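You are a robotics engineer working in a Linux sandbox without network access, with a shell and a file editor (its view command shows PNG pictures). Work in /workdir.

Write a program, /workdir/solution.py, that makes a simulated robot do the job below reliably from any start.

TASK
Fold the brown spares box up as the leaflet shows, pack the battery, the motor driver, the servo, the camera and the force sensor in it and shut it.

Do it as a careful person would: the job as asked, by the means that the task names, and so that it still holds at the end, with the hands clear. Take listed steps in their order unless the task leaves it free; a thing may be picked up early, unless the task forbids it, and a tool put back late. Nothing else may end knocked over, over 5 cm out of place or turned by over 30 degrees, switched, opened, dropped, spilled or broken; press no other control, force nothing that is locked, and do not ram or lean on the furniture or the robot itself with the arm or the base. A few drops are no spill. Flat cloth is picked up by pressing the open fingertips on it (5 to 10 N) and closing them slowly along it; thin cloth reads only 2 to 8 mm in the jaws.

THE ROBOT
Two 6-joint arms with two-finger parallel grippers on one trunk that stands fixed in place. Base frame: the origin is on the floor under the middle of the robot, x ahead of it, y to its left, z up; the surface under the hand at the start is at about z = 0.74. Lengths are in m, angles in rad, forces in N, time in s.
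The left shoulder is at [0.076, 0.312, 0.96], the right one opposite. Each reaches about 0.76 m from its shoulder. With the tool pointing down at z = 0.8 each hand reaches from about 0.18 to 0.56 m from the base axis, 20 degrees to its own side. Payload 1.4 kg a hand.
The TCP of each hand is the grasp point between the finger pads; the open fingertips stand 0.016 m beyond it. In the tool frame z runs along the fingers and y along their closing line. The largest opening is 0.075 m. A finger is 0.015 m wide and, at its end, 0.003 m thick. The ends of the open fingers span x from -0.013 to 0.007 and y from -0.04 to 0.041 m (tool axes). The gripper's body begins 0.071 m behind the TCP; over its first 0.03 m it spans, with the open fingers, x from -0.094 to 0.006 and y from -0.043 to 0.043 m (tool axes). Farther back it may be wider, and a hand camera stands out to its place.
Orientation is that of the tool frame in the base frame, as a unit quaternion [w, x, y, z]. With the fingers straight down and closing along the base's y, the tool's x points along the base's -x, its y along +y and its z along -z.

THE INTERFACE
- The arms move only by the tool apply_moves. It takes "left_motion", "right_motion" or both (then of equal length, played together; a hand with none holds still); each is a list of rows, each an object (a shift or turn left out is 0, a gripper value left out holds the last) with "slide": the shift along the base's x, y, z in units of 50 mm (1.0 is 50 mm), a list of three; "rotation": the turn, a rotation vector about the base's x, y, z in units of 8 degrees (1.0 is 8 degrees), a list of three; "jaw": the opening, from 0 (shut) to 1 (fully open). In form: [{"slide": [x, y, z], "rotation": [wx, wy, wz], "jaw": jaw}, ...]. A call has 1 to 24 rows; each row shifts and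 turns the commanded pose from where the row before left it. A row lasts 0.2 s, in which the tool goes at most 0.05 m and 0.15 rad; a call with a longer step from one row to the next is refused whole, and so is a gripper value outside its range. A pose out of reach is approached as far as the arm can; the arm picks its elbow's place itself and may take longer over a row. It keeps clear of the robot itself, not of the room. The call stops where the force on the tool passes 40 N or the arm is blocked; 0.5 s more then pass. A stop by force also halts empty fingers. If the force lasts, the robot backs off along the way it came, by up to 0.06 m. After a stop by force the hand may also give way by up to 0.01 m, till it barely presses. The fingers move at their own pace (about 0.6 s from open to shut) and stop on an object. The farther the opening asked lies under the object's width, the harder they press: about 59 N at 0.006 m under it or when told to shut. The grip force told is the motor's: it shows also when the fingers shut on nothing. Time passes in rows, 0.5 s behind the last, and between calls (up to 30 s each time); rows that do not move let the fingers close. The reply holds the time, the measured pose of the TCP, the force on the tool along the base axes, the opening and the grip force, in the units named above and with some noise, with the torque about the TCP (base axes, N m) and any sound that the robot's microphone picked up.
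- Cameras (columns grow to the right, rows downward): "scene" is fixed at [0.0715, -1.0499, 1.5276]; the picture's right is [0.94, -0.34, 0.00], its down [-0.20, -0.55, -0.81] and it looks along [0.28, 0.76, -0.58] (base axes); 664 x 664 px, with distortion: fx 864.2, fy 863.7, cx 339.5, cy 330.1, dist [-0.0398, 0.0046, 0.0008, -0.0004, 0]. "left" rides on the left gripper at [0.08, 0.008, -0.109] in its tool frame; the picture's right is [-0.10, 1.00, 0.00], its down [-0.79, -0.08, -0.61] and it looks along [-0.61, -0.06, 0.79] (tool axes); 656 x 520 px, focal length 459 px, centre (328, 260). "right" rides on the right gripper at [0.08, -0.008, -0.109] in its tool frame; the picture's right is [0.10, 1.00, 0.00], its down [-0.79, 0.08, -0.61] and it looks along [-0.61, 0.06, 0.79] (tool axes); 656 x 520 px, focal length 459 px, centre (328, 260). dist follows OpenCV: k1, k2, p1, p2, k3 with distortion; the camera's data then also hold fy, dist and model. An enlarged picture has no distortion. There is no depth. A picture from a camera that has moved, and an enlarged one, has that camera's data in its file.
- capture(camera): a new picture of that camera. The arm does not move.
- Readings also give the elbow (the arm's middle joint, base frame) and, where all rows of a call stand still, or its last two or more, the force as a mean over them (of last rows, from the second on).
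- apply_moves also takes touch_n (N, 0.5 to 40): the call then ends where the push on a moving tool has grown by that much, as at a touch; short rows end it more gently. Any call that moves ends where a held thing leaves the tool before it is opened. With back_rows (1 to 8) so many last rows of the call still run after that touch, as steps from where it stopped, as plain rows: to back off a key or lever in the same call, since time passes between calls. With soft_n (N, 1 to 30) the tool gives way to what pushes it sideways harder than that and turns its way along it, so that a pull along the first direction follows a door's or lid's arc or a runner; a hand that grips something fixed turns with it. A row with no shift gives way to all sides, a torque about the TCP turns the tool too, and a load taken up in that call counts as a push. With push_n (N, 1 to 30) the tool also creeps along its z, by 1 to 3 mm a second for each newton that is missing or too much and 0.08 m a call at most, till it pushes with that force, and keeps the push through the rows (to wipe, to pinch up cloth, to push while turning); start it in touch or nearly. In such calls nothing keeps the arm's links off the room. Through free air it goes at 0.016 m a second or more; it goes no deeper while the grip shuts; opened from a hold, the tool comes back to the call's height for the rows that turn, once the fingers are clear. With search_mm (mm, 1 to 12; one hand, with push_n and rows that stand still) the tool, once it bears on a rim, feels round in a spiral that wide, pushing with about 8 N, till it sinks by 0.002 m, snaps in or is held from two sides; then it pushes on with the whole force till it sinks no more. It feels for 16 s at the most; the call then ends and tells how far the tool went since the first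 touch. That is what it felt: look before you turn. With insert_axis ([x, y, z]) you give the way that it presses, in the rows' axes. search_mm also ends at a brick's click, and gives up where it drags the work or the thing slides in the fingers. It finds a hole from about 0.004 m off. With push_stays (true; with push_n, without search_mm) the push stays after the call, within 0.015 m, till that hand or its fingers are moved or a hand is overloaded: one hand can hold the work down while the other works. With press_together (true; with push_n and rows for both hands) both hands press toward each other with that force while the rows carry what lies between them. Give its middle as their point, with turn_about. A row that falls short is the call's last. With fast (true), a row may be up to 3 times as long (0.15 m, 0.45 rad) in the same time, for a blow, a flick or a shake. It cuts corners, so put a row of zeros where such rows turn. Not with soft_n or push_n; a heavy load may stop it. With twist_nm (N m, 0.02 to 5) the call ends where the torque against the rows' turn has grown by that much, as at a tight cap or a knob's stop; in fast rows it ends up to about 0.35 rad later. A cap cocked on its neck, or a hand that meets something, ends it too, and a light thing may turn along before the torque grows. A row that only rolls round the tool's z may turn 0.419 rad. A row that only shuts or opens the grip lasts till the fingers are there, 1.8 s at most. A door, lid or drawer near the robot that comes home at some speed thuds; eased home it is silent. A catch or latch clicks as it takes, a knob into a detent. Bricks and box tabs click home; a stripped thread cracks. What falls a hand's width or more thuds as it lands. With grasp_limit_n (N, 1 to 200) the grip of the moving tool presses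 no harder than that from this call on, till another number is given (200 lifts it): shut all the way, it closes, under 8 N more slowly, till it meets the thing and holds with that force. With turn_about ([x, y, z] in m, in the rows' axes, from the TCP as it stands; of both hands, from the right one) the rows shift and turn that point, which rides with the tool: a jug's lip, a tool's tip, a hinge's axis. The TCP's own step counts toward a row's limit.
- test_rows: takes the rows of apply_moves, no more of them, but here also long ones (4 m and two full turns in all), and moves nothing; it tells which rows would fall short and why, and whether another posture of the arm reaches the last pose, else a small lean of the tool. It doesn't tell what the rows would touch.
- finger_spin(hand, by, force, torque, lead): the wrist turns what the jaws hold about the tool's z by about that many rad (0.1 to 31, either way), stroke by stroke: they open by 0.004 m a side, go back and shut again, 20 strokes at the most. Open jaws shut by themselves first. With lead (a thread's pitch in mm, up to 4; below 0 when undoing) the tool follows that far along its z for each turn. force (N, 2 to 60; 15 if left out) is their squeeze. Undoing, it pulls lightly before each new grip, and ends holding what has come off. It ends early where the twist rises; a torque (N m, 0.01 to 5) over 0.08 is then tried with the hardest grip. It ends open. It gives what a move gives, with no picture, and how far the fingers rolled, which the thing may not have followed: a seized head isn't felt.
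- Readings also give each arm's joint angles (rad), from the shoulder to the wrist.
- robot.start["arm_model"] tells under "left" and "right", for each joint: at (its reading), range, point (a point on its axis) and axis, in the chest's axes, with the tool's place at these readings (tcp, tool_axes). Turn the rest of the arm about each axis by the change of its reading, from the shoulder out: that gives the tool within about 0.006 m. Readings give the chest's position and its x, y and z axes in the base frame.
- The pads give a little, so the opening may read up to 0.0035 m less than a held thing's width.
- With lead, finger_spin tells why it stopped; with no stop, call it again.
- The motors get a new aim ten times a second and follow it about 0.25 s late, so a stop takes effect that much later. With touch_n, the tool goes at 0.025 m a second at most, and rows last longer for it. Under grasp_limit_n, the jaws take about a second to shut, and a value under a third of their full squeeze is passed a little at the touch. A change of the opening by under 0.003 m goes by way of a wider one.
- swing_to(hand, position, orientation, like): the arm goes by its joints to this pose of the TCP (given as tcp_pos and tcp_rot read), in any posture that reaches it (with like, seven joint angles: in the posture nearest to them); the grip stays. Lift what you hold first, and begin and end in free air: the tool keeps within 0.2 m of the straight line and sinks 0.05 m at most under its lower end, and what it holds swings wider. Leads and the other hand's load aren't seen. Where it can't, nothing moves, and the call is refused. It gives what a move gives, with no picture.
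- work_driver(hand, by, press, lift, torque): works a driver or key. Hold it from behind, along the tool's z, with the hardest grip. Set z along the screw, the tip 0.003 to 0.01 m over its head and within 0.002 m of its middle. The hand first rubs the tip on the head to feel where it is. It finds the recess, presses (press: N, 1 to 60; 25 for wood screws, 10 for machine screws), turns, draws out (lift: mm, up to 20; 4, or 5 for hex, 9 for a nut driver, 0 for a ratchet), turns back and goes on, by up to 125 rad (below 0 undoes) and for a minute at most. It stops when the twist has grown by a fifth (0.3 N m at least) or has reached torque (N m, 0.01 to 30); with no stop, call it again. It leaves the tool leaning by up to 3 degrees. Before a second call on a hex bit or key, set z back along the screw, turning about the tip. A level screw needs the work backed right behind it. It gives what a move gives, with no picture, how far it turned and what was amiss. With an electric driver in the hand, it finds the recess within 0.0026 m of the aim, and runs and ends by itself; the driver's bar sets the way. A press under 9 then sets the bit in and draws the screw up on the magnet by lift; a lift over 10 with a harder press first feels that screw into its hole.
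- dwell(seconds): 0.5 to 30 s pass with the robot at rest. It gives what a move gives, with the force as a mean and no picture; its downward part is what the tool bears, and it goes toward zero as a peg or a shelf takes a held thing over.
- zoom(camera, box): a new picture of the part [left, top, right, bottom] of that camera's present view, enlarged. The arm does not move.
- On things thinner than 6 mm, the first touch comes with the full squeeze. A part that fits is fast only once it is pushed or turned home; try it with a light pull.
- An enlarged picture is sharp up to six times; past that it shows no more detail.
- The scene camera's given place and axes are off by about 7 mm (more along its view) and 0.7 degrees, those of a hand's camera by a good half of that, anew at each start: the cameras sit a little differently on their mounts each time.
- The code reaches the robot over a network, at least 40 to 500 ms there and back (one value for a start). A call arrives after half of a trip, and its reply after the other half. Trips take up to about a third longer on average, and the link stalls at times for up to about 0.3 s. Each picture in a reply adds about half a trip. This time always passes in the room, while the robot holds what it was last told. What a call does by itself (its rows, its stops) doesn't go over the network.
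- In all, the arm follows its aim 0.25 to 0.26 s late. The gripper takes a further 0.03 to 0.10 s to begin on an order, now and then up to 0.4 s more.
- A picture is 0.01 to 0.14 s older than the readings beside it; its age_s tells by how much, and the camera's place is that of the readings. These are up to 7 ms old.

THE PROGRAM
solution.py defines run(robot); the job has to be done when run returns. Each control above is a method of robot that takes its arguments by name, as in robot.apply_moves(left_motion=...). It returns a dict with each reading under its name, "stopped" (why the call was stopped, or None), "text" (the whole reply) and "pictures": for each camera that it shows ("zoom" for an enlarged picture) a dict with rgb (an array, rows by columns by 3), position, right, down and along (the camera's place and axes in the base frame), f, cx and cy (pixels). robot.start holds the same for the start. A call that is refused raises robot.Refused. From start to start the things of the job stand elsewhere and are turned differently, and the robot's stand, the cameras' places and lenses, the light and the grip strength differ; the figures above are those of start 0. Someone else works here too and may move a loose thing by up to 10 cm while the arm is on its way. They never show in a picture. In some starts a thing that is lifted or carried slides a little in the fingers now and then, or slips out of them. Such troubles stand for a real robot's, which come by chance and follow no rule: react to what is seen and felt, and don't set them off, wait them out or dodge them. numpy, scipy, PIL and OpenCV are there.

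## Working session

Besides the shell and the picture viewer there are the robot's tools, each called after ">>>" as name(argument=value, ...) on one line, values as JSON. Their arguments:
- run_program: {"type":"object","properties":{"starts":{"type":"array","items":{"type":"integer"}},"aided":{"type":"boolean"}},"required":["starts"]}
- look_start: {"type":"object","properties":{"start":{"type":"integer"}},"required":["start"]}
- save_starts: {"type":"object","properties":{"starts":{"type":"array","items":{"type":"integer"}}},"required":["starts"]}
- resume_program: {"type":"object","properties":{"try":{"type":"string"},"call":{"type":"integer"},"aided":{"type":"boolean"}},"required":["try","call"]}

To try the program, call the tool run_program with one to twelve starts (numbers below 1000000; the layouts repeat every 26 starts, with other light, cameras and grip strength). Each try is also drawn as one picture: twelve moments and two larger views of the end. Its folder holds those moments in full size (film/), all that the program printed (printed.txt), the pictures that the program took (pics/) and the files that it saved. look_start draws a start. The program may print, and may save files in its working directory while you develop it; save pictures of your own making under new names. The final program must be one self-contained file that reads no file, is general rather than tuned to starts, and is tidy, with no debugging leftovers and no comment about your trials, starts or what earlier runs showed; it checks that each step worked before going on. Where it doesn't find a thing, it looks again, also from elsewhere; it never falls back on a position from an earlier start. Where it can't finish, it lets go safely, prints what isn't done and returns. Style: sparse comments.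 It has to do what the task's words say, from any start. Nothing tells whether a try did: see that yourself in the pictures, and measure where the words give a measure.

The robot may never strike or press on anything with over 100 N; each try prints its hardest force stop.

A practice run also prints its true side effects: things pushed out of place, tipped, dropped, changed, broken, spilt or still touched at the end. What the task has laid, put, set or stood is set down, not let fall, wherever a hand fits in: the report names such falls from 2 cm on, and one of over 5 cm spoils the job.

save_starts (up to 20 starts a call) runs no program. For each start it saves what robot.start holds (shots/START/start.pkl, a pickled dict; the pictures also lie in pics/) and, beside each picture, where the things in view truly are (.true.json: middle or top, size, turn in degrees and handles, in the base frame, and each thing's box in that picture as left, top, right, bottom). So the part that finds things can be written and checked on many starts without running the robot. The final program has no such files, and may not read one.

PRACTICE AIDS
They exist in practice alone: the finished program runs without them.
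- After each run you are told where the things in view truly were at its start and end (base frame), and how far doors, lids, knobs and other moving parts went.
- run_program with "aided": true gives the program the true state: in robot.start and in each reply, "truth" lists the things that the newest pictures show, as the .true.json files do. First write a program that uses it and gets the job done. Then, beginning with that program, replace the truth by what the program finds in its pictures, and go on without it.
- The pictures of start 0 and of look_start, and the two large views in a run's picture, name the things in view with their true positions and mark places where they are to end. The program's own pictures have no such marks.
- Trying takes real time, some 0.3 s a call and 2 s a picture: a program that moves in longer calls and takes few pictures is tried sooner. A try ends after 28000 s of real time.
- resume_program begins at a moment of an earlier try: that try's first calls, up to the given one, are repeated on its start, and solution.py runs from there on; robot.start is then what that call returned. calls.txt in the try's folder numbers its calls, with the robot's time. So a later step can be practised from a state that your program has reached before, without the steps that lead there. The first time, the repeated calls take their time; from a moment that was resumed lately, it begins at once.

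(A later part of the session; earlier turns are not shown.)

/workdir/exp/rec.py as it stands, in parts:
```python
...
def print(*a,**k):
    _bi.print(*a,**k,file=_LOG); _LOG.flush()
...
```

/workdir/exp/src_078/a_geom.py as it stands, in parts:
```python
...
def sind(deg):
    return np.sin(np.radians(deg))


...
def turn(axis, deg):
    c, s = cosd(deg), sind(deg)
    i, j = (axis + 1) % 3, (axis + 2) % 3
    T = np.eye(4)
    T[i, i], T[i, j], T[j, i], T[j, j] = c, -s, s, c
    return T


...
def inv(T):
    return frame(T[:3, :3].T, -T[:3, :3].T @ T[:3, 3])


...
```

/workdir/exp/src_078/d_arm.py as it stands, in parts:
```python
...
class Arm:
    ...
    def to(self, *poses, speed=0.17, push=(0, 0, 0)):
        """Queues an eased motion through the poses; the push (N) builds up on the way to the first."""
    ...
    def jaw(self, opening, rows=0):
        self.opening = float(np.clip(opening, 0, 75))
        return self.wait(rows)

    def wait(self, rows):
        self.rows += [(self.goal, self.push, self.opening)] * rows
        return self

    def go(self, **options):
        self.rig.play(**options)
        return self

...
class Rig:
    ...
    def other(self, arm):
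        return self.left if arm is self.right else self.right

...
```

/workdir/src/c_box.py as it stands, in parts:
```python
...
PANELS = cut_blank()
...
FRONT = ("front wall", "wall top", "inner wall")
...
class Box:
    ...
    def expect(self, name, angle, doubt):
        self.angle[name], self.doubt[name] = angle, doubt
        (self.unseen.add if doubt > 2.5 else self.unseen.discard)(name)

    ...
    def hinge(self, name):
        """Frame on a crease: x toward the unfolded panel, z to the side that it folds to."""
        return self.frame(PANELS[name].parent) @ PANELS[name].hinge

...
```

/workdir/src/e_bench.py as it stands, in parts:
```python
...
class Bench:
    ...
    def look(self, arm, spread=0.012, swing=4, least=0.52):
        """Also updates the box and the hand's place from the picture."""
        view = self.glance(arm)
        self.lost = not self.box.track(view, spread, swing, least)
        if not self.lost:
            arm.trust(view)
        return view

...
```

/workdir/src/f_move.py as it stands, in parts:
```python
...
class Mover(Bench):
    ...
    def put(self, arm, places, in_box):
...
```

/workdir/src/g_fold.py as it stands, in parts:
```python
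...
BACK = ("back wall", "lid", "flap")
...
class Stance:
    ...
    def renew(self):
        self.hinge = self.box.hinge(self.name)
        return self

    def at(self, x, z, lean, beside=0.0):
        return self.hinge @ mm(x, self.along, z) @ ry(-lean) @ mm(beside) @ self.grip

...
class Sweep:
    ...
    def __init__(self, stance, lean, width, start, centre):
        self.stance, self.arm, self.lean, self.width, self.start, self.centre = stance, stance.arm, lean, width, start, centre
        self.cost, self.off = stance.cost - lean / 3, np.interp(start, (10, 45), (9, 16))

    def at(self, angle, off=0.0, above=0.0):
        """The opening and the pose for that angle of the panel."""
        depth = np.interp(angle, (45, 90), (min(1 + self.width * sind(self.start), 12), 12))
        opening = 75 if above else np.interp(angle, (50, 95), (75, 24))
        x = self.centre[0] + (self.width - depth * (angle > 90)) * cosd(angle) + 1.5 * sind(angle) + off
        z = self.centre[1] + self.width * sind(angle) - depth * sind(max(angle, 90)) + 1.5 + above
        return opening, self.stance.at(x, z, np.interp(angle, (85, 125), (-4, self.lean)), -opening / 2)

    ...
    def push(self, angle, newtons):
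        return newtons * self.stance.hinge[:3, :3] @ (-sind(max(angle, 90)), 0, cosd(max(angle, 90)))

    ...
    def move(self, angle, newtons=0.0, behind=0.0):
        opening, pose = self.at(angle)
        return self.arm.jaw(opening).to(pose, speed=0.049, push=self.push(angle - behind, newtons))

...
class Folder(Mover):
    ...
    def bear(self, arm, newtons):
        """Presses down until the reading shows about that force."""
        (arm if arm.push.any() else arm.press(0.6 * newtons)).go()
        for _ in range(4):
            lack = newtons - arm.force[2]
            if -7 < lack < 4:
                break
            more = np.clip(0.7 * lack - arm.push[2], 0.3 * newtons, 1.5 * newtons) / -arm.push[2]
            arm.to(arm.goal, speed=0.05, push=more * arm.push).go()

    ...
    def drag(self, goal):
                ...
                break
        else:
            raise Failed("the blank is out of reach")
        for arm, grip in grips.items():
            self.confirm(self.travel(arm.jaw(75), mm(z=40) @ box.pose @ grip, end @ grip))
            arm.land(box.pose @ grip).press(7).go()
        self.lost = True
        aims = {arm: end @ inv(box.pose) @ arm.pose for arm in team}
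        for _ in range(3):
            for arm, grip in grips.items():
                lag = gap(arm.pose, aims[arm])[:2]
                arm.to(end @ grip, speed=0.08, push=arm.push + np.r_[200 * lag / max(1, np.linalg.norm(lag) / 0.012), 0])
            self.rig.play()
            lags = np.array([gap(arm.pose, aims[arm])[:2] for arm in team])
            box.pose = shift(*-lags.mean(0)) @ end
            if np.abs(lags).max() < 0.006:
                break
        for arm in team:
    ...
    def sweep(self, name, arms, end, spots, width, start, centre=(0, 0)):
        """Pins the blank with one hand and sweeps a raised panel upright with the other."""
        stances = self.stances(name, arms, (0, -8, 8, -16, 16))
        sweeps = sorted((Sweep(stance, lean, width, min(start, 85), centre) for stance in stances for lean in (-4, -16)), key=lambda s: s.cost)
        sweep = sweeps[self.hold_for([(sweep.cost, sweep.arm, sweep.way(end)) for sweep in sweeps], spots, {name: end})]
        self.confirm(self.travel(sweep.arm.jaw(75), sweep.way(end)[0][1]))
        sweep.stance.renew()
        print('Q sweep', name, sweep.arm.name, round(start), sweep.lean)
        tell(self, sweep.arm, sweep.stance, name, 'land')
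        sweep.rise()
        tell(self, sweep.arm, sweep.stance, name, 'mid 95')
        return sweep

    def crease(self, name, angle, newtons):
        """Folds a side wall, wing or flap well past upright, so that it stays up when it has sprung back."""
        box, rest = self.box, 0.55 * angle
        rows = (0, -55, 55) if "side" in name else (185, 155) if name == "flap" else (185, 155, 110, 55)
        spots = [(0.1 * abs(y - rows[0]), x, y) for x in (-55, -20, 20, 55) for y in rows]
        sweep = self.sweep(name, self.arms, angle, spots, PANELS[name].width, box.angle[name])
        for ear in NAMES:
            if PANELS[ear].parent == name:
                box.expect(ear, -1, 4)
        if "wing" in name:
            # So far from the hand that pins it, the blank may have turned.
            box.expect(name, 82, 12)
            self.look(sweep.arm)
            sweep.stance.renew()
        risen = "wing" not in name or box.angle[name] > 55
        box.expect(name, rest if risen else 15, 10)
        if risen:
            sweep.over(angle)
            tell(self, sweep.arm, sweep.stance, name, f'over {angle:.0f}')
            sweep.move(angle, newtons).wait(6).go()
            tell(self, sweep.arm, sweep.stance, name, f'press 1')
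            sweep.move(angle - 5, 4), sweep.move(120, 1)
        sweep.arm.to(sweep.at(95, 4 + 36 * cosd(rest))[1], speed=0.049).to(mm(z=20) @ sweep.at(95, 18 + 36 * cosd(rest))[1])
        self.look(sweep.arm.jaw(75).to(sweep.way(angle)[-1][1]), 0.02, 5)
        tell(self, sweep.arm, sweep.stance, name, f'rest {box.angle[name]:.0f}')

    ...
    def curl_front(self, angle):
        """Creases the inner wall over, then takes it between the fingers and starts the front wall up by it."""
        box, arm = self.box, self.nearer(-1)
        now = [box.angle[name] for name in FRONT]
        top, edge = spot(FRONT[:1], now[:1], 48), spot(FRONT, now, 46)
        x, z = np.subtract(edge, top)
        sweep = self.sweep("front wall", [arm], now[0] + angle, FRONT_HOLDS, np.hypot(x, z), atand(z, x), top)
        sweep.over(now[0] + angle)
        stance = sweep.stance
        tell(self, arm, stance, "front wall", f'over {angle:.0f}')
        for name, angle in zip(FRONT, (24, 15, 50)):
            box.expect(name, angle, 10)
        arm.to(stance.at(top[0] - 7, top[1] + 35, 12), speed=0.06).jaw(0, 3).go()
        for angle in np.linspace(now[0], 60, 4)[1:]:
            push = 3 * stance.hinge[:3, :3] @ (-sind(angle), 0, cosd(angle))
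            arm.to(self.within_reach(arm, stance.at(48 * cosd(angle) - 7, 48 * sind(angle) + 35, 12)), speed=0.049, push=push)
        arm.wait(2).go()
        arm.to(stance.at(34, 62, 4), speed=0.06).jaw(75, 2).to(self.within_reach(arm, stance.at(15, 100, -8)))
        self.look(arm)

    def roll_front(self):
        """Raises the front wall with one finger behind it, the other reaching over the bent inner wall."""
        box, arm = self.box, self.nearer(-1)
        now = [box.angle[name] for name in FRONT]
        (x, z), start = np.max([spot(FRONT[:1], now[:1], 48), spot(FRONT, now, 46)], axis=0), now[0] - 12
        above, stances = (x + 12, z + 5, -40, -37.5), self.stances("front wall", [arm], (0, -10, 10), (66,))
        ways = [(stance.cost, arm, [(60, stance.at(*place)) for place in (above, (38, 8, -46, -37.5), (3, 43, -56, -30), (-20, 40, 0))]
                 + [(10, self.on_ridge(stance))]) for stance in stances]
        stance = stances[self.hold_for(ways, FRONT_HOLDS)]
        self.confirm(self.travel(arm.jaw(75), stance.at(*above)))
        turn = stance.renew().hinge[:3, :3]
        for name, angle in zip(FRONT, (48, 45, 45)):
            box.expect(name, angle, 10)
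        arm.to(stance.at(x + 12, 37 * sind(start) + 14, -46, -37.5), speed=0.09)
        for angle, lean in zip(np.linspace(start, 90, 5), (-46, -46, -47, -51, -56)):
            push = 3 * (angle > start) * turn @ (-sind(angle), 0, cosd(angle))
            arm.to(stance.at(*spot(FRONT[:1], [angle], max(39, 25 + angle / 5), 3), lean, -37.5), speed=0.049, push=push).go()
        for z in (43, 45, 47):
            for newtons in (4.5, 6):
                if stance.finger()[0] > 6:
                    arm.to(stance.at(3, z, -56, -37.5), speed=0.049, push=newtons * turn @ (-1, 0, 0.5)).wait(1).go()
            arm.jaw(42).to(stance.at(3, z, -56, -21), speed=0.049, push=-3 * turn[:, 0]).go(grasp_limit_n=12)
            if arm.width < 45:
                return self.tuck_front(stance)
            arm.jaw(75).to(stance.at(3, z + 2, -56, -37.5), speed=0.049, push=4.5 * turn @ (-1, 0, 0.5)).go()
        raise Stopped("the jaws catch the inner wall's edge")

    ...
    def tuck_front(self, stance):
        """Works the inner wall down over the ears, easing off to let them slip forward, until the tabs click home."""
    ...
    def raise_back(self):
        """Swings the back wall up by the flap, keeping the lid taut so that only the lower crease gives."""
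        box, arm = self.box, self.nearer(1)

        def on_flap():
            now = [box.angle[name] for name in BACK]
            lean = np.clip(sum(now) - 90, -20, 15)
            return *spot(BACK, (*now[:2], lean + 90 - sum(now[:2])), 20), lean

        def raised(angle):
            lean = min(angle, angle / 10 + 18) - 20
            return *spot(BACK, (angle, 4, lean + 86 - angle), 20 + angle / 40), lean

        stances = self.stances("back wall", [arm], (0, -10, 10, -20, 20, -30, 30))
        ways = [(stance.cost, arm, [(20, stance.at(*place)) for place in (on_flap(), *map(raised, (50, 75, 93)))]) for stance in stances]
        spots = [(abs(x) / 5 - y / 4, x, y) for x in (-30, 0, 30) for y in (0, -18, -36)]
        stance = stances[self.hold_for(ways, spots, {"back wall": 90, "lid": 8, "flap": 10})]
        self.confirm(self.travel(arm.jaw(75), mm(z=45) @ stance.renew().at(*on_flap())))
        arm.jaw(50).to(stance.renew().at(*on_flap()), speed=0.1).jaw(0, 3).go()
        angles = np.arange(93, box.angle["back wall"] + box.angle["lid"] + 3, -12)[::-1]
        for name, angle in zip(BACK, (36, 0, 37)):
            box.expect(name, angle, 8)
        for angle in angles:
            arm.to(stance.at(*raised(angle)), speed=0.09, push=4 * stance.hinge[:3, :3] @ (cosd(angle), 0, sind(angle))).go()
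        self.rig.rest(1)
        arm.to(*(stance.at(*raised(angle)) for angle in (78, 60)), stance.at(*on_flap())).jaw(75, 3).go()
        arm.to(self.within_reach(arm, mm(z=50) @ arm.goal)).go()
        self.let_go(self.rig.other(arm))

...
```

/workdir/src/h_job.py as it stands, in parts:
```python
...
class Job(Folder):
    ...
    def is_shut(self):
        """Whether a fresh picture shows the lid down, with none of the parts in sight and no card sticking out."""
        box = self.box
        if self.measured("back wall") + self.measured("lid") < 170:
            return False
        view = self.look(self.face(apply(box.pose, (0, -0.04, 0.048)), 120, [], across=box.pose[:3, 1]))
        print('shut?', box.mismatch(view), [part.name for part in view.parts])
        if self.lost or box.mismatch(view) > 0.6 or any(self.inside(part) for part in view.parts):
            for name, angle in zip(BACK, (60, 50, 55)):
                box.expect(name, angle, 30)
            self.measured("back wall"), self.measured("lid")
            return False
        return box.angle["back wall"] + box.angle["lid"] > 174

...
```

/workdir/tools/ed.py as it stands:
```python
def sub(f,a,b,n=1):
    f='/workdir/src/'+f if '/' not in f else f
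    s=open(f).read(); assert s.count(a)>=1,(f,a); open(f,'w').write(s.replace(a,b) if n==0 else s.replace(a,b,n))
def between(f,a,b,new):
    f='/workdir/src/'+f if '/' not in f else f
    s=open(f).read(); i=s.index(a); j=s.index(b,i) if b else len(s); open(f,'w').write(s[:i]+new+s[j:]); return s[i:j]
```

```bash
cd /workdir && sed -n 22,48p src/c_box.py; sed -n 150,200p src/c_box.py | head -0; grep -n "class \|def " src/c_box.py src/c_parts.py | cut -c1-110; ./py - <<'E'
import pickle,glob,numpy as np
for d in sorted(glob.glob('runs/07[689]_start*')):
    try: L=pickle.load(open(d+'/log.pkl','rb'))
    except: continue
    P={}
    for i,(n,kw,r) in enumerate(L):
        for t in r.get('truth',[]):
            if 'sensor' in t['name'] and 'centre' in t:
                c=np.array(t['centre'][:2]); 
                if not P or np.linalg.norm(c-list(P.values())[-1])>0.03: P[i]=c
    print(d[5:],' '.join(f"{i}:{c[0]:.2f},{c[1]:.2f}" for i,c in list(P.items())[:4]))
E
```

```text
        Panel("inner wall", "wall top", (0, -141.4), -90,
              symmetric((33, -187.5), (35, -190.5), (67, -190.5), (68.5, -187.5), (86.3, -187.5), (89, -141.4))),
        Panel("back wall", "base", (0, 86.5), 90, symmetric((91.5, 86.5), (91.5, 134.5))),
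        Panel("lid", "back wall", (0, 134.5), 90, symmetric((87.3, 134.5), (87.3, 297.7))),
        Panel("flap", "lid", (0, 297.7), 90, symmetric((82, 297.7), (70.5, 337.5))),
    ]
    for side, s in (("right", 1), ("left", -1)):
        for name, parent, (x, y), facing, outline in (
            ("side", "base", (91.5, 0), 90 - 90 * s, [(91.5, -83.3), (139.5, -83.3), (139.5, 83.3), (91.5, 83.3)]),
            ("front ear", f"{side} side", (116, -83.3), -90,
             [(95, -83.3), (95, -143.3), (128, -143.3), (137.6, -123.7), (137.6, -83.3)]),
            ("back ear", f"{side} side", (116, 83.3), 90,
             [(95, 83.3), (137.6, 83.3), (137.6, 119), (128, 138.5), (95, 138.5)]),
            ("wing", "lid", (87.3, 230), 90 - 90 * s,
             [(87.3, 141), (95, 142.3), (102, 147.5), (110, 157), (118, 168), (127, 185), (127, 275.5), (87.3, 291)]),
        ):
            panels.append(Panel(f"{side} {name}", parent, (s * x, y), facing, np.array(outline) * (s, 1)))
    return {panel.name: panel for panel in panels}


PANELS = cut_blank()
PANELS["inner wall"].width -= 3
NAMES = list(PANELS)
SLOTS = [np.array([(x, -82.6), (x, -77.6), (x + 37, -77.6), (x + 37, -82.6)]) for x in (-69, 32)]
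SHEET_CORNER, SHEET_SCALE = np.array([-150, -200]), 4


src/c_box.py:3:class Panel:
src/c_box.py:4:    def __init__(self, name, parent, hinge, facing, outline):
src/c_box.py:13:def symmetric(*half):
src/c_box.py:17:def cut_blank():
src/c_box.py:49:def draw_sheet():
src/c_box.py:60:def panel_at(flat):
src/c_box.py:65:def trace_rims():
src/c_box.py:76:def chain(name):
src/c_box.py:92:class Box:
src/c_box.py:97:    def __init__(self, pose):
src/c_box.py:103:    def expect(self, name, angle, doubt):
src/c_box.py:107:    def lock(self):
src/c_box.py:112:    def middle(self, name):
src/c_box.py:115:    def frames(self, changed=()):
src/c_box.py:122:    def frame(self, name, changed=()):
src/c_box.py:125:    def hinge(self, name):
src/c_box.py:129:    def cloud(self, changed=(), without=()):
src/c_box.py:135:    def edges(self, view, changed=(), among=None):
src/c_box.py:175:    def contrast(view, uv, normal, band, kind, reach):
src/c_box.py:180:        def read(image, *offsets):
src/c_box.py:198:    def sure(self):
src/c_box.py:201:    def search_pose(self, view, spread, swing):
src/c_box.py:222:    def search_angle(self, view, name, taken):
src/c_box.py:238:    def fit(self, view, spread=0.02, swing=6, camera=(0.002, 0.4), reaches=(12, 8, 5, 4, 3, 3
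src/c_box.py:257:    def mismatch(self, view):
src/c_box.py:266:    def track(self, view, spread, swing, least):
src/c_box.py:292:    def refine(self, view, sigma, moved, reaches, among=None):
src/c_box.py:321:def find_blank(views):
src/c_parts.py:6:def prism(outline, height):
src/c_parts.py:10:def oblong(length, width):
src/c_parts.py:14:class Part:
src/c_parts.py:19:    def __init__(self, name):
src/c_parts.py:22:    def shape(self, size):
src/c_parts.py:25:    def sizes(self):
src/c_parts.py:29:    def marked(self, view, patch, pose):
src/c_parts.py:32:    def grips(self):
src/c_parts.py:39:    def balls(self, pose=None):
src/c_parts.py:44:    def fit(self, view, border, size):
src/c_parts.py:63:    def sought(self, view):
src/c_parts.py:85:class Battery(Part):
src/c_parts.py:88:    def masks(self, view):
src/c_parts.py:92:class Driver(Part):
src/c_parts.py:95:    def masks(self, view):
src/c_parts.py:99:class Servo(Part):
src/c_parts.py:102:    def shape(self, size):
src/c_parts.py:105:    def grips(self):
src/c_parts.py:108:    def masks(self, view):
src/c_parts.py:111:    def marked(self, view, patch, pose):
src/c_parts.py:115:class Camera(Part):
src/c_parts.py:118:    def masks(self, view):
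src/c_parts.py:121:    def marked(self, view, patch, pose):
src/c_parts.py:125:class Sensor(Part):
src/c_parts.py:128:    def shape(self, size):
src/c_parts.py:131:    def sizes(self):
src/c_parts.py:134:    def grips(self):
src/c_parts.py:137:    def balls(self, pose=None):
src/c_parts.py:140:    def masks(self, view):
src/c_parts.py:143:    def marked(self, view, patch, pose):
076_start0 0:0.43,0.29 31:0.34,0.47
076_start1 0:0.64,0.40
076_start10 0:0.73,0.31
076_start11 0:0.39,0.48
076_start2 0:0.66,0.37
076_start3 0:0.67,0.18
076_start5 0:0.37,0.37
076_start6 0:0.36,0.34 46:0.37,0.46
076_start8 0:0.48,0.37 33:0.54,0.38
076_start9 0:0.52,0.40
078_start0 0:0.43,0.29 31:0.34,0.47
078_start1 0:0.64,0.40
078_start10 0:0.73,0.31
078_start11 0:0.39,0.48
078_start2 0:0.66,0.37
078_start3 0:0.67,0.18
078_start4 0:0.60,0.24
078_start5 0:0.37,0.37
078_start6 0:0.36,0.34 37:0.36,0.46
078_start7 0:0.34,0.43 40:0.29,0.46
078_start8 0:0.48,0.37 44:0.54,0.38
078_start9 0:0.52,0.40
079_start26 0:0.43,0.29 29:0.34,0.47 193:0.34,0.50
079_start27 0:0.64,0.40
079_start28 0:0.66,0.37 496:0.71,0.39 497:0.75,0.40
079_start29 0:0.67,0.18
079_start31 0:0.37,0.37
079_start33 0:0.34,0.43 32:0.29,0.46 405:0.54,0.35 406:0.32,-0.03
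079_start34 0:0.48,0.37 29:0.52,0.40
079_start36 0:0.73,0.31
079_start37 0:0.39,0.48
079_start38 0:0.27,0.53
```

```bash
cd /workdir && sed -n 92,134p src/c_box.py; sed -n 196,320p src/c_box.py; W=170 ./sl 079_start26 243 294
```

```text
class Box:
    """Pose and crease angles of the blank, kept up to date by fitting its edges to pictures."""

    locked = False

    def __init__(self, pose):
        self.pose = pose
        self.angle = dict.fromkeys(NAMES, 0.0)
        self.doubt = dict.fromkeys(NAMES, 0.1)
        self.unseen = set()

    def expect(self, name, angle, doubt):
        self.angle[name], self.doubt[name] = angle, doubt
        (self.unseen.add if doubt > 2.5 else self.unseen.discard)(name)

    def lock(self):
        self.locked = True
        for name in (*FRONT, *FRONT_EARS, "left side", "right side"):
            self.expect(name, {"wall top": 79, "inner wall": 100}.get(name, 90), 0.1)

    def middle(self, name):
        return apply(self.frame(name), np.r_[PANELS[name].outline.mean(0) / 1000, 0])

    def frames(self, changed=()):
        angle = {**self.angle, **dict(changed)}
        frames = {None: self.pose @ shift(z=CARD / 2)}
        for name, panel in PANELS.items():
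            frames[name] = frames[panel.parent] @ panel.hinge @ ry(-angle[name]) @ inv(panel.hinge)
        return np.array([frames[name] for name in NAMES])

    def frame(self, name, changed=()):
        return self.frames(changed)[NAMES.index(name)]

    def hinge(self, name):
        """Frame on a crease: x toward the unfolded panel, z to the side that it folds to."""
        return self.frame(PANELS[name].parent) @ PANELS[name].hinge

    def cloud(self, changed=(), without=()):
        flat, owner = np.r_[GRID, RIM[::2]], np.r_[panel_at(GRID), RIM_PANEL[::2]]
        T = self.frames(changed)[owner]
        points = np.einsum("nij,nj->ni", T[:, :3, :3], flat) + T[:, :3, 3]
        return points[~np.isin(owner, [NAMES.index(name) for name in without])]

        return shown * np.where((kind == SCORED)[:, None], 2.8 * valley * (inside > 14) * (valley < 0.2), edge)

    def sure(self):
        return CARRIES @ np.array([self.doubt[name] > 2.5 for name in NAMES]) == 0

    def search_pose(self, view, spread, swing):
        opened = {name: min(angle, 60) for name, angle in self.angle.items() if self.doubt[name] > 2.5}
        _, point, _, normal, _, kind = self.edges(view, opened, self.sure())
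        if len(kind) < 10:
            return
        card = blur(view.brown & view.free, 4) / (blur(view.free, 4) + 1e-3)
        slope = -10 * np.dstack(np.gradient(card)[::-1]) * view.free[..., None]
        dark = cv2.morphologyEx(blur(np.log(view.level), 2.5), cv2.MORPH_BLACKHAT, np.ones((21, 21), np.uint8))
        features = np.dstack([slope, np.clip(dark / 0.06 - 0.4, 0, 0.8) * (card > 0.6) * view.free]).astype(np.float32)
        due = np.c_[normal * (kind == OUTLINE)[:, None], np.choose(kind, (0.5, 1, 1, 0.5))]
        steps = np.arange(-int(spread / 0.003), int(spread / 0.003) + 1) * 0.003
        moves = np.array([(x, y, 0) for x in steps for y in steps])
        best, few = (0, self.pose), slice(None, None, 1 + len(kind) // 150)
        for yaw in np.arange(-int(swing / 1.5), int(swing / 1.5) + 1) * 1.5:
            turned = apply(self.pose @ rz(yaw) @ inv(self.pose), point[few])
            score = dot(sample(features, view.project(turned + moves[:, None])), due[few]).sum(1)
            score *= 1 - 0.1 * dot(moves, moves) / spread ** 2 - 0.1 * (yaw / swing) ** 2
            if score.max() > best[0]:
                best = (score.max(), shift(*moves[score.argmax()]) @ self.pose @ rz(yaw))
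        self.pose = best[1]

    def search_angle(self, view, name, taken):
        """Tries all angles of a doubtful crease on the edges not taken yet and returns whether one stands out."""
        expected, number = self.angle[name], NAMES.index(name)
        tried = np.arange(-40 if "ear" in name else -6, {"inner wall": 80, "back wall": 96, "lid": 100}.get(name, 135), 2.0)
        if name == "wall top" or self.doubt[name] < 5 or name not in self.unseen:
            tried = expected + np.arange(-3, 3.1, 0.25) * self.doubt[name]
        scores = -0.3 * np.log1p(((tried - expected) / self.doubt[name]) ** 2 / 2)
        for i, angle in enumerate(tried):
            owner, _, uv, normal, band, kind = self.edges(view, {name: angle}, CARRIES[:, number])
            if len(owner):
                seen = np.clip(self.contrast(view, uv, normal, band, kind, 3).max(1), 0, 0.3) - 0.13
                seen = np.where(sample(taken, uv) > 0.5, np.minimum(seen, 0.03), seen)
                scores[i] += np.where((owner == number) & (kind != FAINT), seen, np.maximum(seen, 0))[kind != SCORED].sum()
        self.angle[name] = tried[np.argmax(scores)]
        return scores.max() > scores[np.abs(tried - self.angle[name]) > 15].max(initial=-9) + 0.6

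    def fit(self, view, spread=0.02, swing=6, camera=(0.002, 0.4), reaches=(12, 8, 5, 4, 3, 3)):
        """Fits box and camera to the view. Returns, for each panel, how many edge points were due and found."""
        if spread > 0.004:
            self.search_pose(view, spread, swing)
        doubts = np.array([self.doubt[name] for name in NAMES])
        sigma = np.r_[[camera[0]] * 3, np.radians([camera[1]] * 3), spread, spread, np.radians(np.r_[swing, doubts])]
        moved, view.ambiguous = np.zeros(len(sigma)), []
        if doubts.max() > 2.5:
            self.refine(view, sigma, moved, reaches[:3], self.sure())
            taken = np.zeros(view.free.shape, np.float32)
            for _, _, uv, normal, _, kind in zip(*self.edges(view, among=self.sure())):
                ends = [tuple(map(int, uv + side * normal[::-1] * (1, -1))) for side in (-7, 7)]
                cv2.line(taken, *ends, int(kind == OUTLINE), 7)
            view.ambiguous = [name for name in NAMES if self.doubt[name] > 2.5 and not self.search_angle(view, name, taken)]
        due, found, view.covariance = self.refine(view, sigma, moved, reaches)
        for name, doubt in zip(NAMES, np.degrees(np.sqrt(np.diag(view.covariance)[9:]))):
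            self.doubt[name] = min(self.doubt[name], max(doubt, 1.0))
        return due, found

    def mismatch(self, view):
        """How much card the view shows outside the box's outline, and bare bench inside it."""
        shape, bare = np.zeros(view.free.shape, bool), (np.abs(view.tint) < 0.12) & (view.level > 100)
        for panel, T in zip(PANELS.values(), self.frames()):
            for z in (-CARD / 2, CARD / 2):
                shape |= view.outline(apply(T, np.insert(panel.outline / 1000, 2, z, axis=1)), hull=False)
        _, patches = cv2.connectedComponents(grow(view.brown, -2).astype(np.uint8))
        return grow(view.free & np.where(shape, bare, (patches > 0) & np.isin(patches, patches[shape])), -3).sum() / 4000

    def track(self, view, spread, swing, least):
        """Fits to the view, searching more widely if need be. Returns whether the fit is to be believed."""
        before, tries, suspects = (self.pose, view.pose, dict(self.angle), dict(self.doubt)), [], []
        for reach, turning, doubting in ((spread, swing, False), (max(spread, 0.05), max(swing, 12), False), (0.03, 8, True)):
            self.pose, view.pose, self.angle = before[0], before[1], dict(before[2])
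            self.doubt = {name: 10 if doubting and name in suspects else doubt for name, doubt in before[3].items()}
            due, found = self.fit(view, reach, turning)
            score = found.sum() / (due.sum() + 5) - min(self.mismatch(view), 0.25)
            seen = found @ CARRIES >= np.maximum(6, 0.5 * due @ CARRIES)
            tries.append((score - 0.01 * len(tries), seen, view.ambiguous, self.pose, view.pose, self.angle, self.doubt))
            amiss = ((found < 0.5 * due - 5) | (score < 0.7)) & [before[3][name] > 0.5 for name in NAMES]
            suspects += itertools.compress(NAMES, amiss)
            if score > 0.85 and not amiss.any():
                break
        score, seen, ambiguous, *state = max(tries, key=lambda entry: entry[0])
        view.score = score, len(tries)
        self.pose, view.pose, self.angle, self.doubt = state if score > least else before
        for name, shown in zip(NAMES, seen & (score > least)):
            if not shown:
                self.angle[name] = before[2][name]
            if shown and self.doubt[name] < 5 and not set(chain(name)[-1 - ("ear" in name):]) & set(ambiguous):
                self.unseen.discard(name)
            else:
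                self.doubt[name] = before[3][name]
        return score > least

    def refine(self, view, sigma, moved, reaches, among=None):
        due, found, weight = np.zeros(len(NAMES)), np.zeros(len(NAMES)), np.diag(sigma ** -2.0)
        for reach in reaches:
            owner, point, uv, normal, band, kind = self.edges(view, among=among)
            if len(owner) < 8:
                break
            contrast = self.contrast(view, uv, normal, band, kind, reach + 1)
            steps = np.arange(-reach, reach + 1)
            peak = np.argmax(contrast[:, 1:-1] * (1 - 0.4 * (steps / reach) ** 2), axis=1)
            before, top, after = (contrast[np.arange(len(peak)), peak + i] for i in range(3))
            miss = steps[peak] + np.clip((after - before) / (2 * np.maximum(2 * top - before - after, 1e-3)), -1, 1)
            trust = np.where(kind >= SCORED, 0.25, 0.5) * np.clip(top / 0.15 - 0.7, 0, 1) / (1 + (miss / (0.45 * reach)) ** 2) ** 2
            pull = np.stack([dot(view.project(point + 1e-4 * axis) - uv, normal) for axis in np.eye(3)], axis=1) / 1e-4
            hinges = self.frames() @ np.array([panel.hinge for panel in PANELS.values()])
            folds = -dot(np.cross(point[:, None] - hinges[:, :3, 3], pull[:, None]), hinges[:, :3, 1]) * CARRIES[owner]
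            J = np.c_[-pull, -np.cross(point - view.pose[:3, 3], pull),
                      pull[:, :2], np.cross(point - self.pose[:3, 3], pull)[:, 2], folds]
            weight = J.T @ (trust[:, None] * J) + np.diag(sigma ** -2.0)
            step = np.linalg.solve(weight, J.T @ (trust * miss) - moved / sigma ** 2)
            moved += step
            view.pose = nudged(view.pose, step[:6])
            self.pose = shift(*step[6:8]) @ self.pose @ rz(np.degrees(step[8]))
            for name, change in zip(NAMES, np.degrees(step[9:])):
                self.angle[name] += change
            met = (top > 0.13) & (np.abs(miss) < 2 + (kind == SCORED))
            due, found = (np.bincount(owner[counted], minlength=len(NAMES)) for counted in (met | (kind != FAINT), met))
        return due, found, np.linalg.inv(weight)


#181 t431 r -66,-78,66 d -0,1,0 F -1,-2,2 w62.2 | box 370,13,8 lfe=86 fw=80
#182 t432 r -66,-69,82 d -0,2,-1 F -1,-3,-3 w75.0 | lfe=91 fw=89 iw=54
STOPPED the jaws catch the inner wall's edge
#183 t434 l 2,40,120 d 1,-1,-1 F 3,-3,-3 w12.0 r -66,-69,120 d -0,1,-0 F -0,-0,-2 w75.0 | box 363,34,6 lfe=79 fw=49
#184 t435 l 2,40,120 d 1,-0,-1 F 1,0,-1 w12.0 |
#185 t436 r -66,-69,120 d -0,1,-0 F -0,-1,-1 w75.0 |
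#187 t443 l -116,16,131 d 0,-1,1 F -1,2,0 w74.9 |
  #188 fit 370/441 box 371,34,5.7 fw=46~1(47) wt=80~6(2) iw=49~7(54) rs=74~1 rfe=78~1(81) rbe=90~10(90) ls=72~1(73) lfe=78~2(79) lbe=91~1(92)
#189 t448 l -67,-92,90 d 1,-0,3 F -2,5,-0 w74.9 |
  #190 fit 220/306 box 370,32,5.6 fw=31~3(47) wt=43~7(2) iw=38~5(54) rs=70~1(74) rfe=80~1(81) rbe=90~10(90) ls=72~1(73) lfe=79~1(79) lbe=92~10(92)
hold left 0 0.035 4 22 75
#191 t454 l -30,55,43 d -8,-12,12 F 1,-2,8 w74.9 | box 379,109,10 ls=80 lfe=124 fw=88 iw=88 wt=9 rs=80 rfe=122
  #192 fit 30/141 box 401,20,9.8 fw=26~10(88) wt=59~10(9) iw=90~10(88) rs=74~10(80) rfe=79~10(122) rbe=90~10 ls=81~1(80) lfe=88~8(124) lbe=53~1(92)
STOPPED the box has moved
#194 t459 l -30,55,120 d 1,1,-2 F -1,1,-0 w74.9 | box 385,140,12
#196 t463 l -116,12,131 d -1,-0,-1 F 1,-2,-0 w74.9 |
  #197 fit 56/304 box 406,71,11.3 fw=36~10(50) wt=34~10(4) iw=120~10(57) rs=74~10(77) rfe=79~10(81) rbe=90~10 ls=76~1(77) lfe=59~3(79) lbe=98~9(92)
#199 t473 r 9,-117,131 d -1,0,0 F -3,-2,-1 w75.0 |
  #200 fit 45/337 box 379,43,1.5 fw=8~10(50) wt=89~10(4) iw=100~10(57) rs=103~9 rfe=82~10(81) rbe=112~4 ls=37~2 lfe=89~10(79) lbe=79~3(92)
#202 t487 l -9,117,131 d -2,3,1 F -2,2,0 w74.9 |
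  #203 fit 77/341 box 379,59,12.1 fw=-8~1(50) wt=59~7(4) iw=88~7(57) rs=96~6(77) rfe=80~6 rbe=100~10(90) ls=49~2(77) lfe=99~2(79) lbe=125~2(92)
#204 t497 l 97,66,131 d -1,1,1 F -4,2,-0 w74.9 |
  #205 fit 38/362 box 408,39,11.8 fw=31~10(50) wt=59~10(4) iw=117~10(57) rs=71~3(77) rfe=82~10(81) rbe=118~10(90) ls=80~2(77) lfe=67~10(79) lbe=89~10(92)
#207 t512 r -68,-95,131 d -2,-2,2 F -3,-3,-1 w75.0 |
  #208 fit 47/376 box 415,24,11.3 fw=18~10(50) wt=89~10(4) iw=120~10(57) rs=79~3 rfe=107~10 rbe=92~3 ls=68~2(77) lfe=82~10(79) lbe=84~10(92)
#209 t522 r 82,-84,131 d -1,1,1 F -4,-2,-0 w75.0 |
  #210 fit 29/431 box 387,13,8.6 fw=23~10(50) wt=67~10(4) iw=120~10(57) rs=104~10(77) rfe=82~10(81) rbe=90~10 ls=87~3 lfe=107~10(79) lbe=89~2
Stopped, as the box's base is not to be seen. Not done: fold the tray, fold the lid, pack the parts, shut the box.
```

```bash
cd /workdir && sed -n 320,340p src/c_box.py; sed -n 1,60p src/b_view.py; W=190 ./sl 079_start36 270 297 | grep -a "fit\|fw=" | cut -c1-150; W=190 ./sl 079_start38 228 254 | grep -a "fit\|fw=" | cut -c1-150
```

```text
def find_blank(views):
    """Rough pose of the flat blank from the brown in the views, and how well it fits."""
    cell, half = 0.005, 75
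    ground = np.stack(np.meshgrid(np.arange(-0.2, 1.15, cell), np.arange(-0.8, 0.8, cell), [TABLE + CARD]), axis=-1)[:, :, 0]
    votes = np.zeros(ground.shape[:2], np.float32)
    for view in views:
        bare = ~view.brown & (view.level > 90)
        votes += sample((view.free * (view.brown - 0.6 * bare)).astype(np.float32), view.project(ground))
    votes = np.clip(votes, -0.8, 1)
    steps = np.arange(-half, half + 1) * cell
    patch = np.stack(np.meshgrid(steps, steps, [0]), axis=-1)[:, :, 0]
    best = (-1, None)
    for yaw in range(-180, 180, 3):
        shape = (panel_at(apply(rz(-yaw), patch)) < 255).astype(np.float32)
        _, score, _, (column, row) = cv2.minMaxLoc(cv2.matchTemplate(votes, shape / shape.sum(), cv2.TM_CCORR))
        if score > best[0]:
            best = (score, on_table(*ground[row + half, column + half, :2], yaw))
    return best


# Pictures

FINGER = np.array([(7, 0, 1), (7, 3, 1), (-6, 0, 1), (-6, 3, 1), (7, 22, -55), (7, 22, -95), (7, 0, -95), (-62, 0, -95)])


def sample(image, uv):
    flat = (np.reshape(uv, (len(uv), -1, 2)) - 0.5).astype(np.float32)
    return cv2.remap(image, flat, None, cv2.INTER_LINEAR).reshape(np.shape(uv)[:-1] + image.shape[2:])


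def blur(image, sigma):
    return cv2.GaussianBlur(image.astype(np.float32), (0, 0), sigma)


def grow(mask, radius):
    disc = cv2.getStructuringElement(cv2.MORPH_ELLIPSE, (2 * abs(radius) + 1,) * 2)
    return (cv2.dilate if radius > 0 else cv2.erode)(mask.astype(np.uint8), disc) > 0


class View:
    """A white-balanced picture with its camera's pose and the part of it that the fingers leave free."""

    def __init__(self, picture):
        rgb = np.ascontiguousarray(picture["rgb"], np.uint8)
        self.focal = np.array([picture["f"], picture.get("fy", picture["f"])], float)
        self.centre = np.array([picture["cx"], picture["cy"]], float)
        if picture.get("dist") is not None:
            lens = np.r_[np.c_[np.diag(self.focal), self.centre], [[0, 0, 1]]]
            rgb = cv2.undistort(rgb, lens, np.array(picture["dist"], float))
        u, _, v = np.linalg.svd(np.c_[picture["right"], picture["down"], picture["along"]])
        self.pose = frame(u @ v, picture["position"])
        rgb = blur(rgb, 0.8) + 1
        level = rgb.mean(2)
        grey = (np.ptp(rgb, axis=2) < 0.2 * level) & (level > 70) & (level < 245)
        cast = np.median(rgb[grey] / level[grey, None], axis=0) if grey.sum() > 2000 else 1
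        self.rgb = (rgb / cast).astype(np.float32)
        red, green, blue = np.moveaxis(self.rgb, 2, 0)
        self.level = self.rgb.mean(2)
        self.warmth = red - blue
        self.hue = (green - blue) / np.maximum(self.warmth, 1)
        self.tint = self.warmth / self.level
        self.brown = (self.tint > 0.25) & (self.tint < 0.95) & (self.hue > 0.35) & (self.hue < 0.76) & (self.warmth > 14)
        self.free = np.zeros(level.shape, bool)
        self.free[3:-3, 3:-3] = True

    def project(self, points):
        p = apply(inv(self.pose), points)
        return self.centre + self.focal * p[..., :2] / np.maximum(p[..., 2:], 0.005)

    def on_plane(self, uv, z):
        rays = np.insert((uv - self.centre) / self.focal, 2, 1, axis=-1) @ self.pose[:3, :3].T
        return self.pose[:3, 3] + rays * (z - self.pose[2, 3]) / np.minimum(rays[..., 2:], -0.05)

    def shows(self, uv):
        return sample(self.free.astype(np.float32), uv) > 0.99

    def outline(self, points, hull=True):
        corners = np.clip((self.project(points) - 0.5) * 8, -1e6, 1e6).astype(np.int32)
        return cv2.fillPoly(np.zeros(self.free.shape, np.uint8), [cv2.convexHull(corners) if hull else corners], 1, shift=3) > 0

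  #197 fit 145/192 box 371,19,-3.3 fw=21~1(22) wt=10~6(4) iw=52~6(57)
  #199 fit 207/290 box 370,20,-3.1 wt=20~5(4) iw=39~5(57)
  #201 fit 187/216 box 372,19,-3.4 wt=19~6(4) iw=41~6(57)
  #203 fit 177/219 box 373,19,-3.8 fw=17~2 wt=26~7(4) iw=72~6(57) rs=77~1(79) rfe=40~2(80) rbe=120~4(90) ls=76~1(76) lfe=88~2(85) lbe=90~10(91)
  #205 fit 270/357 box 374,20,-3.4 wt=26~6(4) iw=38~5(57) rbe=120~1(90)
  #207 fit 284/362 box 373,20,-3.4 wt=25~5(4) iw=39~4(57) rbe=120~1(90)
  #209 fit 192/231 box 373,23,-3.6 wt=14~2(4) iw=55~2(57) rbe=120~1(90)
  #188 fit 159/195 box 369,43,4.3 fw=20~1(21) wt=11~6(4) iw=52~5(57)
  #190 fit 227/263 box 368,44,4.8 wt=14~5(4) iw=44~5(57) rfe=76~1(81)
  #192 fit 254/322 box 369,41,4.3 wt=14~5(4) iw=48~5(57) rfe=49~1(81)
  #194 fit 297/397 box 369,41,4.6 wt=9~6(4) iw=54~5(57) rfe=77~1(81)
  #196 fit 302/397 box 369,41,4.6 wt=10~6(4) iw=53~5(57)
  #199 fit 197/228 box 370,43,4.6 wt=6~9(4) iw=54~9(57)
  #201 fit 217/258 box 369,43,4.7 wt=17~6(4) iw=41~6(57)
```

```bash
cd /workdir && W=140 ./sl 079_start28 428 436; echo; W=140 ./sl 079_start36 39 45; echo; W=140 ./sl 079_start38 169 175; echo;  W=140 ./sl 079_start36 172 196 | grep -av " fit "; echo; W=140 ./sl 079_start33 480 485;  W=140 ./sl 079_start28 635 640
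```

```text
Q pry right wing left 22 36 12
Q bite a=13 r-3 w65 F2,21 toe38,-8 d-2,-6 box0
#320 t814 l 86,230,17 d -3,-0,-6 F 2,2,15 w31.5 | box 396,-9,1 rw=59
Q roll a=59 r36 w32 F2,15 toe8,19 d-3,-6 box-11
   !! 321 ['row 2 (left hand):  passed its limit at 40 N
#321 t815 l 89,229,16 d 0,0,0 F -2,1,2 w39.2 | box 395,-10,2 rw=27
STOPPED row 2 (left hand):  passed its limit at 40 N
#323 t819 l 89,229,120 d -5,-0,-5 F -0,-0,-2 w51.6 |

Q bite a=0 r-2 w63 F3,25 toe50,-2 d3,-1 box0
#43 t98 r -100,-0,18 d -10,-0,2 F -5,-2,16 w38.7 | box 424,8,-4 ls=42
Q roll a=42 r39 w39 F5,16 toe34,30 d10,2 box-1
   !! 44 ['row 2 (right hand):  passed its limit at 40 N
#44 t99 r -115,-1,23 d 0,0,0 F -6,-3,2 w48.7 | box 421,8,-4 ls=14
STOPPED row 2 (right hand):  passed its limit at 40 N
#45 t101 l -154,353,199 d 0,-0,-0 F -0,-1,-1 w74.4 r -115,-1,120 d 5,0,-7 F -1,1,-2 w61.0 |

  #147 fit 144/164 box 368,43,4.5
#148 t334 r -35,-160,3 d -1,-0,-1 F 0,-2,17 w74.9 | box 371,41,4
#149 t336 r -35,-160,3 d -2,-1,-2 F 4,-2,24 w74.8 | wt=1
   !! 150 ["left hand out of reach, approached as far as the arm can: row 18 (row 18: the arm would meet the robot's body; short by 0.007 m 
#150 t340 l -123,122,47 d 0,0,0 F 0,-0,2 w0.0 |
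STOPPED an arm fell short
#151 t342 l -123,122,120 d -1,-2,0 F 1,1,-1 w11.9 r -36,-160,120 d 0,1,-11 F -0,0,-2 w75.0 |

Q over 142 a=138 r-4 w24 F6,9 toe-27,22 d1,-2 box0
#126 t302 l 52,50,26 d -4,2,-6 F 5,2,12 w25.0 | box 354,31,-3 rfe=-21 rs=144 rbe=-21
Q press 1 a=144 r-4 w25 F5,12 toe-31,18 d-4,-6 box0
#127 t306 l 96,50,77 d 2,-1,-3 F 4,-1,-1 w74.5 | rfe=-7 rs=78 rbe=-7
Q rest 78 a=78 r-4 w74 F4,-1 toe43,71 d2,-3 box0
REACH the hands cannot both reach the blank
#129 t309 r -20,-50,43 d -1,0,-5 F -0,-0,-2 w74.0 |
#132 t322 l 0,60,43 d -0,-1,-1 F 3,-2,-2 w74.5 |
#134 t324 l 0,60,3 d -0,-0,-1 F 2,-0,8 w74.4 |
#135 t326 l 7,49,3 d -2,-0,-1 F 3,1,8 w74.6 | box 357,23,-3
#136 t329 l -0,60,93 d -0,-0,-2 F 0,-1,-2 w74.5 |
REACH the hands cannot both reach the blank
#138 t331 l 0,60,43 d -0,-1,2 F -0,-0,2 w74.5 |
#140 t334 l 0,60,3 d -0,-2,-0 F 3,-1,9 w74.7 |
#141 t336 l 14,55,3 d -4,-0,-0 F -3,1,6 w74.7 | box 364,19,-3
#142 t338 l -0,58,93 d -0,-2,-2 F -0,-1,-2 w74.5 | box 365,19,-3
hold left 18 0.127 13 10 75
#144 t341 l -35,160,43 d -1,-1,0 F 2,-0,-2 w74.5 |

  #362 fit 45/118 box 375,-12,1.2
STOPPED the box has moved
  #456 fit 67/129 box 426,-27,1.3
STOPPED the box has moved
```

```bash
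cd /workdir && cp -r src exp/src_079 && sed -n 14,43p src/c_parts.py && ./py - <<'E'
import sys;sys.path.insert(0,'tools')
from ed import *
g='g_fold.py'
# sweeps
sub(g,"""        self.cost, self.off = stance.cost - lean / 3, np.interp(start, (10, 45), (9, 16))
""","""        self.cost, self.off, self.give = stance.cost - lean / 3, np.interp(start, (10, 45), (9, 16)), 1.0
        if "wing" in stance.name:
            self.cost += (25 + stance.along * PANELS[stance.name].hinge[1, 1]) / 4
""")
sub(g,"return newtons * self.stance.hinge[:3, :3] @ (-sind(max","return self.give * newtons * self.stance.hinge[:3, :3] @ (-sind(max")
sub(g,"""        sweep.stance.renew()
        print('Q sweep', name, sweep.arm.name, round(start), sweep.lean)
""","""        # The blank winds up the wrist of the hand that pins it, which takes up some of the push.
        lever = (inv(sweep.stance.renew().hinge) @ self.rig.other(sweep.arm).goal)[1, 3] - sweep.stance.along / 1000
        sweep.give = min(1 + 28 * lever ** 2, 1.8)
        print('Q sweep', name, sweep.arm.name, round(start), sweep.lean)
""")
sub(g,"(185, 155, 110, 55)","(185, 155, 110, 68, 50)")
sub(g,"spots = [(0.1 * abs(y - rows[0]), x, y)","spots = [(abs(y - rows[0]) / (4 if \"wing\" in name else 10), x, y)")
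sub(g,"box, rest = self.box, 0.55 * angle","box, start, rest = self.box, self.box.angle[name], 0.57 * angle")
sub(g,"PANELS[name].width, box.angle[name])\n        for ear","PANELS[name].width, start)\n        for ear")
sub(g,"""        if "wing" in name:
            # So far from the hand that pins it, the blank may have turned.
            box.expect(name, 82, 12)
            self.look(sweep.arm)
            sweep.stance.renew()
        risen = "wing" not in name or box.angle[name] > 55
        box.expect(name, rest if risen else 15, 10)
""","""        risen = True
        if "wing" in name:
            box.expect(name, 82, 12)
            self.look(sweep.arm, 0.006, 7)
            sweep.stance.renew()
            risen = start > 40 or not self.lost and box.angle[name] > 55
        if not self.lost:
            sweep.give = 1.0
        box.expect(name, *((rest, 10) if risen else (30, 20)))
""")
sub(g,"sweep.move(angle, newtons).wait(6).go()","sweep.move(angle, newtons).wait(6 if name == \"flap\" else 19).go()")
# front
sub(g,"""        for name, angle in zip(FRONT, (24, 15, 50)):
            box.expect(name, angle, 10)
""","""        box.expect_all(FRONT, (23, 4, 56), (8, 0.1, 10))
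""")
sub(g,"""        for name, angle in zip(FRONT, (48, 45, 45)):
            box.expect(name, angle, 10)
""","""        box.expect_all(FRONT, (48, *now[1:]), (6, 0.1, 8))
""")
between(g,"            arm.jaw(42).to(stance.at(3, z, -56, -21)","            arm.jaw(75).to(stance.at(3, z + 2","""            for _ in range(4):
                # Under this limit the jaws shut slowly; the hand follows so that the outer finger stays put.
                arm.jaw(42).to(stance.at(3, z, -56, -max(42, arm.width - 10) / 2), speed=0.008, push=-4 * turn[:, 0]).go(grasp_limit_n=12)
                if arm.width < 45:
                    return self.tuck_front(stance)
""")
sub(g,"""        for _ in range(3):
            # The fingertip strokes""","""        self.box.expect_all(FRONT, (50, 30, 66), (6, 0.1, 15))
        for _ in range(3):
            # The fingertip strokes""")
sub(g,"""        for name, angle in zip(BACK, (36, 0, 37)):
            box.expect(name, angle, 8)
""","""        box.expect_all(BACK, (36, 0, 37), (8, 3, 8))
""")
sub('c_box.py',"    def lock(self):","""    def expect_all(self, names, angles, doubts):
        for expectation in zip(names, angles, doubts):
            self.expect(*expectation)

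    def lock(self):""")
sub('h_job.py',"""            for name, angle in zip(BACK, (60, 50, 55)):
                box.expect(name, angle, 30)
""","""            box.expect_all(BACK, (55, 50, 55), (20, 20, 20))
""")
E
cat tools/ed.py; grep -n "Under this limit" -B6 -A8 src/g_fold.py
```

```text
class Part:
    """A loose part. It is found by its colour and placed by fitting its shape to the patch's outline."""

    flat, slot, grounded, yaws = None, None, 0.4, range(0, 360, 2)

    def __init__(self, name):
        self.name, self.size, self.pose, self.lying, self.packed = name, self.flat, None, False, False

    def shape(self, size):
        return prism(oblong(*size[:2]), size[2])

    def sizes(self):
        length, width, height = self.flat
        return (length, width, height), (length, height, width)

    def marked(self, view, patch, pose):
        return True

    def grips(self):
        """Cost, turn of the jaws against the part, and width between them."""
        length, width, _ = self.size
        across = [(0, 0, width), (3 if length < 55 else 45, 90, length)]
        return [(cost + 1.3 * abs(skew), turned + half + skew, span / cosd(skew) + 16 * sind(abs(skew)))
                for cost, turned, span in across for half in (0, 180) for skew in (0, -10, 10, -20, 20) if span < 55 or not skew]

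    def balls(self, pose=None):
        steps = [np.linspace(9 - side / 2, side / 2 - 9, int(side / 16) + 1) for side in self.size[:2]]
        points = np.array(list(itertools.product(*steps, {9, self.size[2] - 10}))) / 1000
        return np.insert(apply(self.pose if pose is None else pose, points), 3, 0.012, axis=1)

def sub(f,a,b,n=1):
    f='/workdir/src/'+f if '/' not in f else f
    s=open(f).read(); assert s.count(a)>=1,(f,a); open(f,'w').write(s.replace(a,b) if n==0 else s.replace(a,b,n))
def between(f,a,b,new):
    f='/workdir/src/'+f if '/' not in f else f
    s=open(f).read(); i=s.index(a); j=s.index(b,i) if b else len(s); open(f,'w').write(s[:i]+new+s[j:]); return s[i:j]
344-            arm.to(stance.at(*spot(FRONT[:1], [angle], max(39, 25 + angle / 5), 3), lean, -37.5), speed=0.049, push=push).go()
345-        for z in (43, 45, 47):
346-            for newtons in (4.5, 6):
347-                if stance.finger()[0] > 6:
348-                    arm.to(stance.at(3, z, -56, -37.5), speed=0.049, push=newtons * turn @ (-1, 0, 0.5)).wait(1).go()
349-            for _ in range(4):
350:                # Under this limit the jaws shut slowly; the hand follows so that the outer finger stays put.
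351-                arm.jaw(42).to(stance.at(3, z, -56, -max(42, arm.width - 10) / 2), speed=0.008, push=-4 * turn[:, 0]).go(grasp_limit_n=12)
352-                if arm.width < 45:
353-                    return self.tuck_front(stance)
354-            arm.jaw(75).to(stance.at(3, z + 2, -56, -37.5), speed=0.049, push=4.5 * turn @ (-1, 0, 0.5)).go()
355-        raise Stopped("the jaws catch the inner wall's edge")
356-
357-    def on_ridge(self, stance):
358-        """Astride the front wall and swayed so far that the gripper's rail lies on the wall top."""
```

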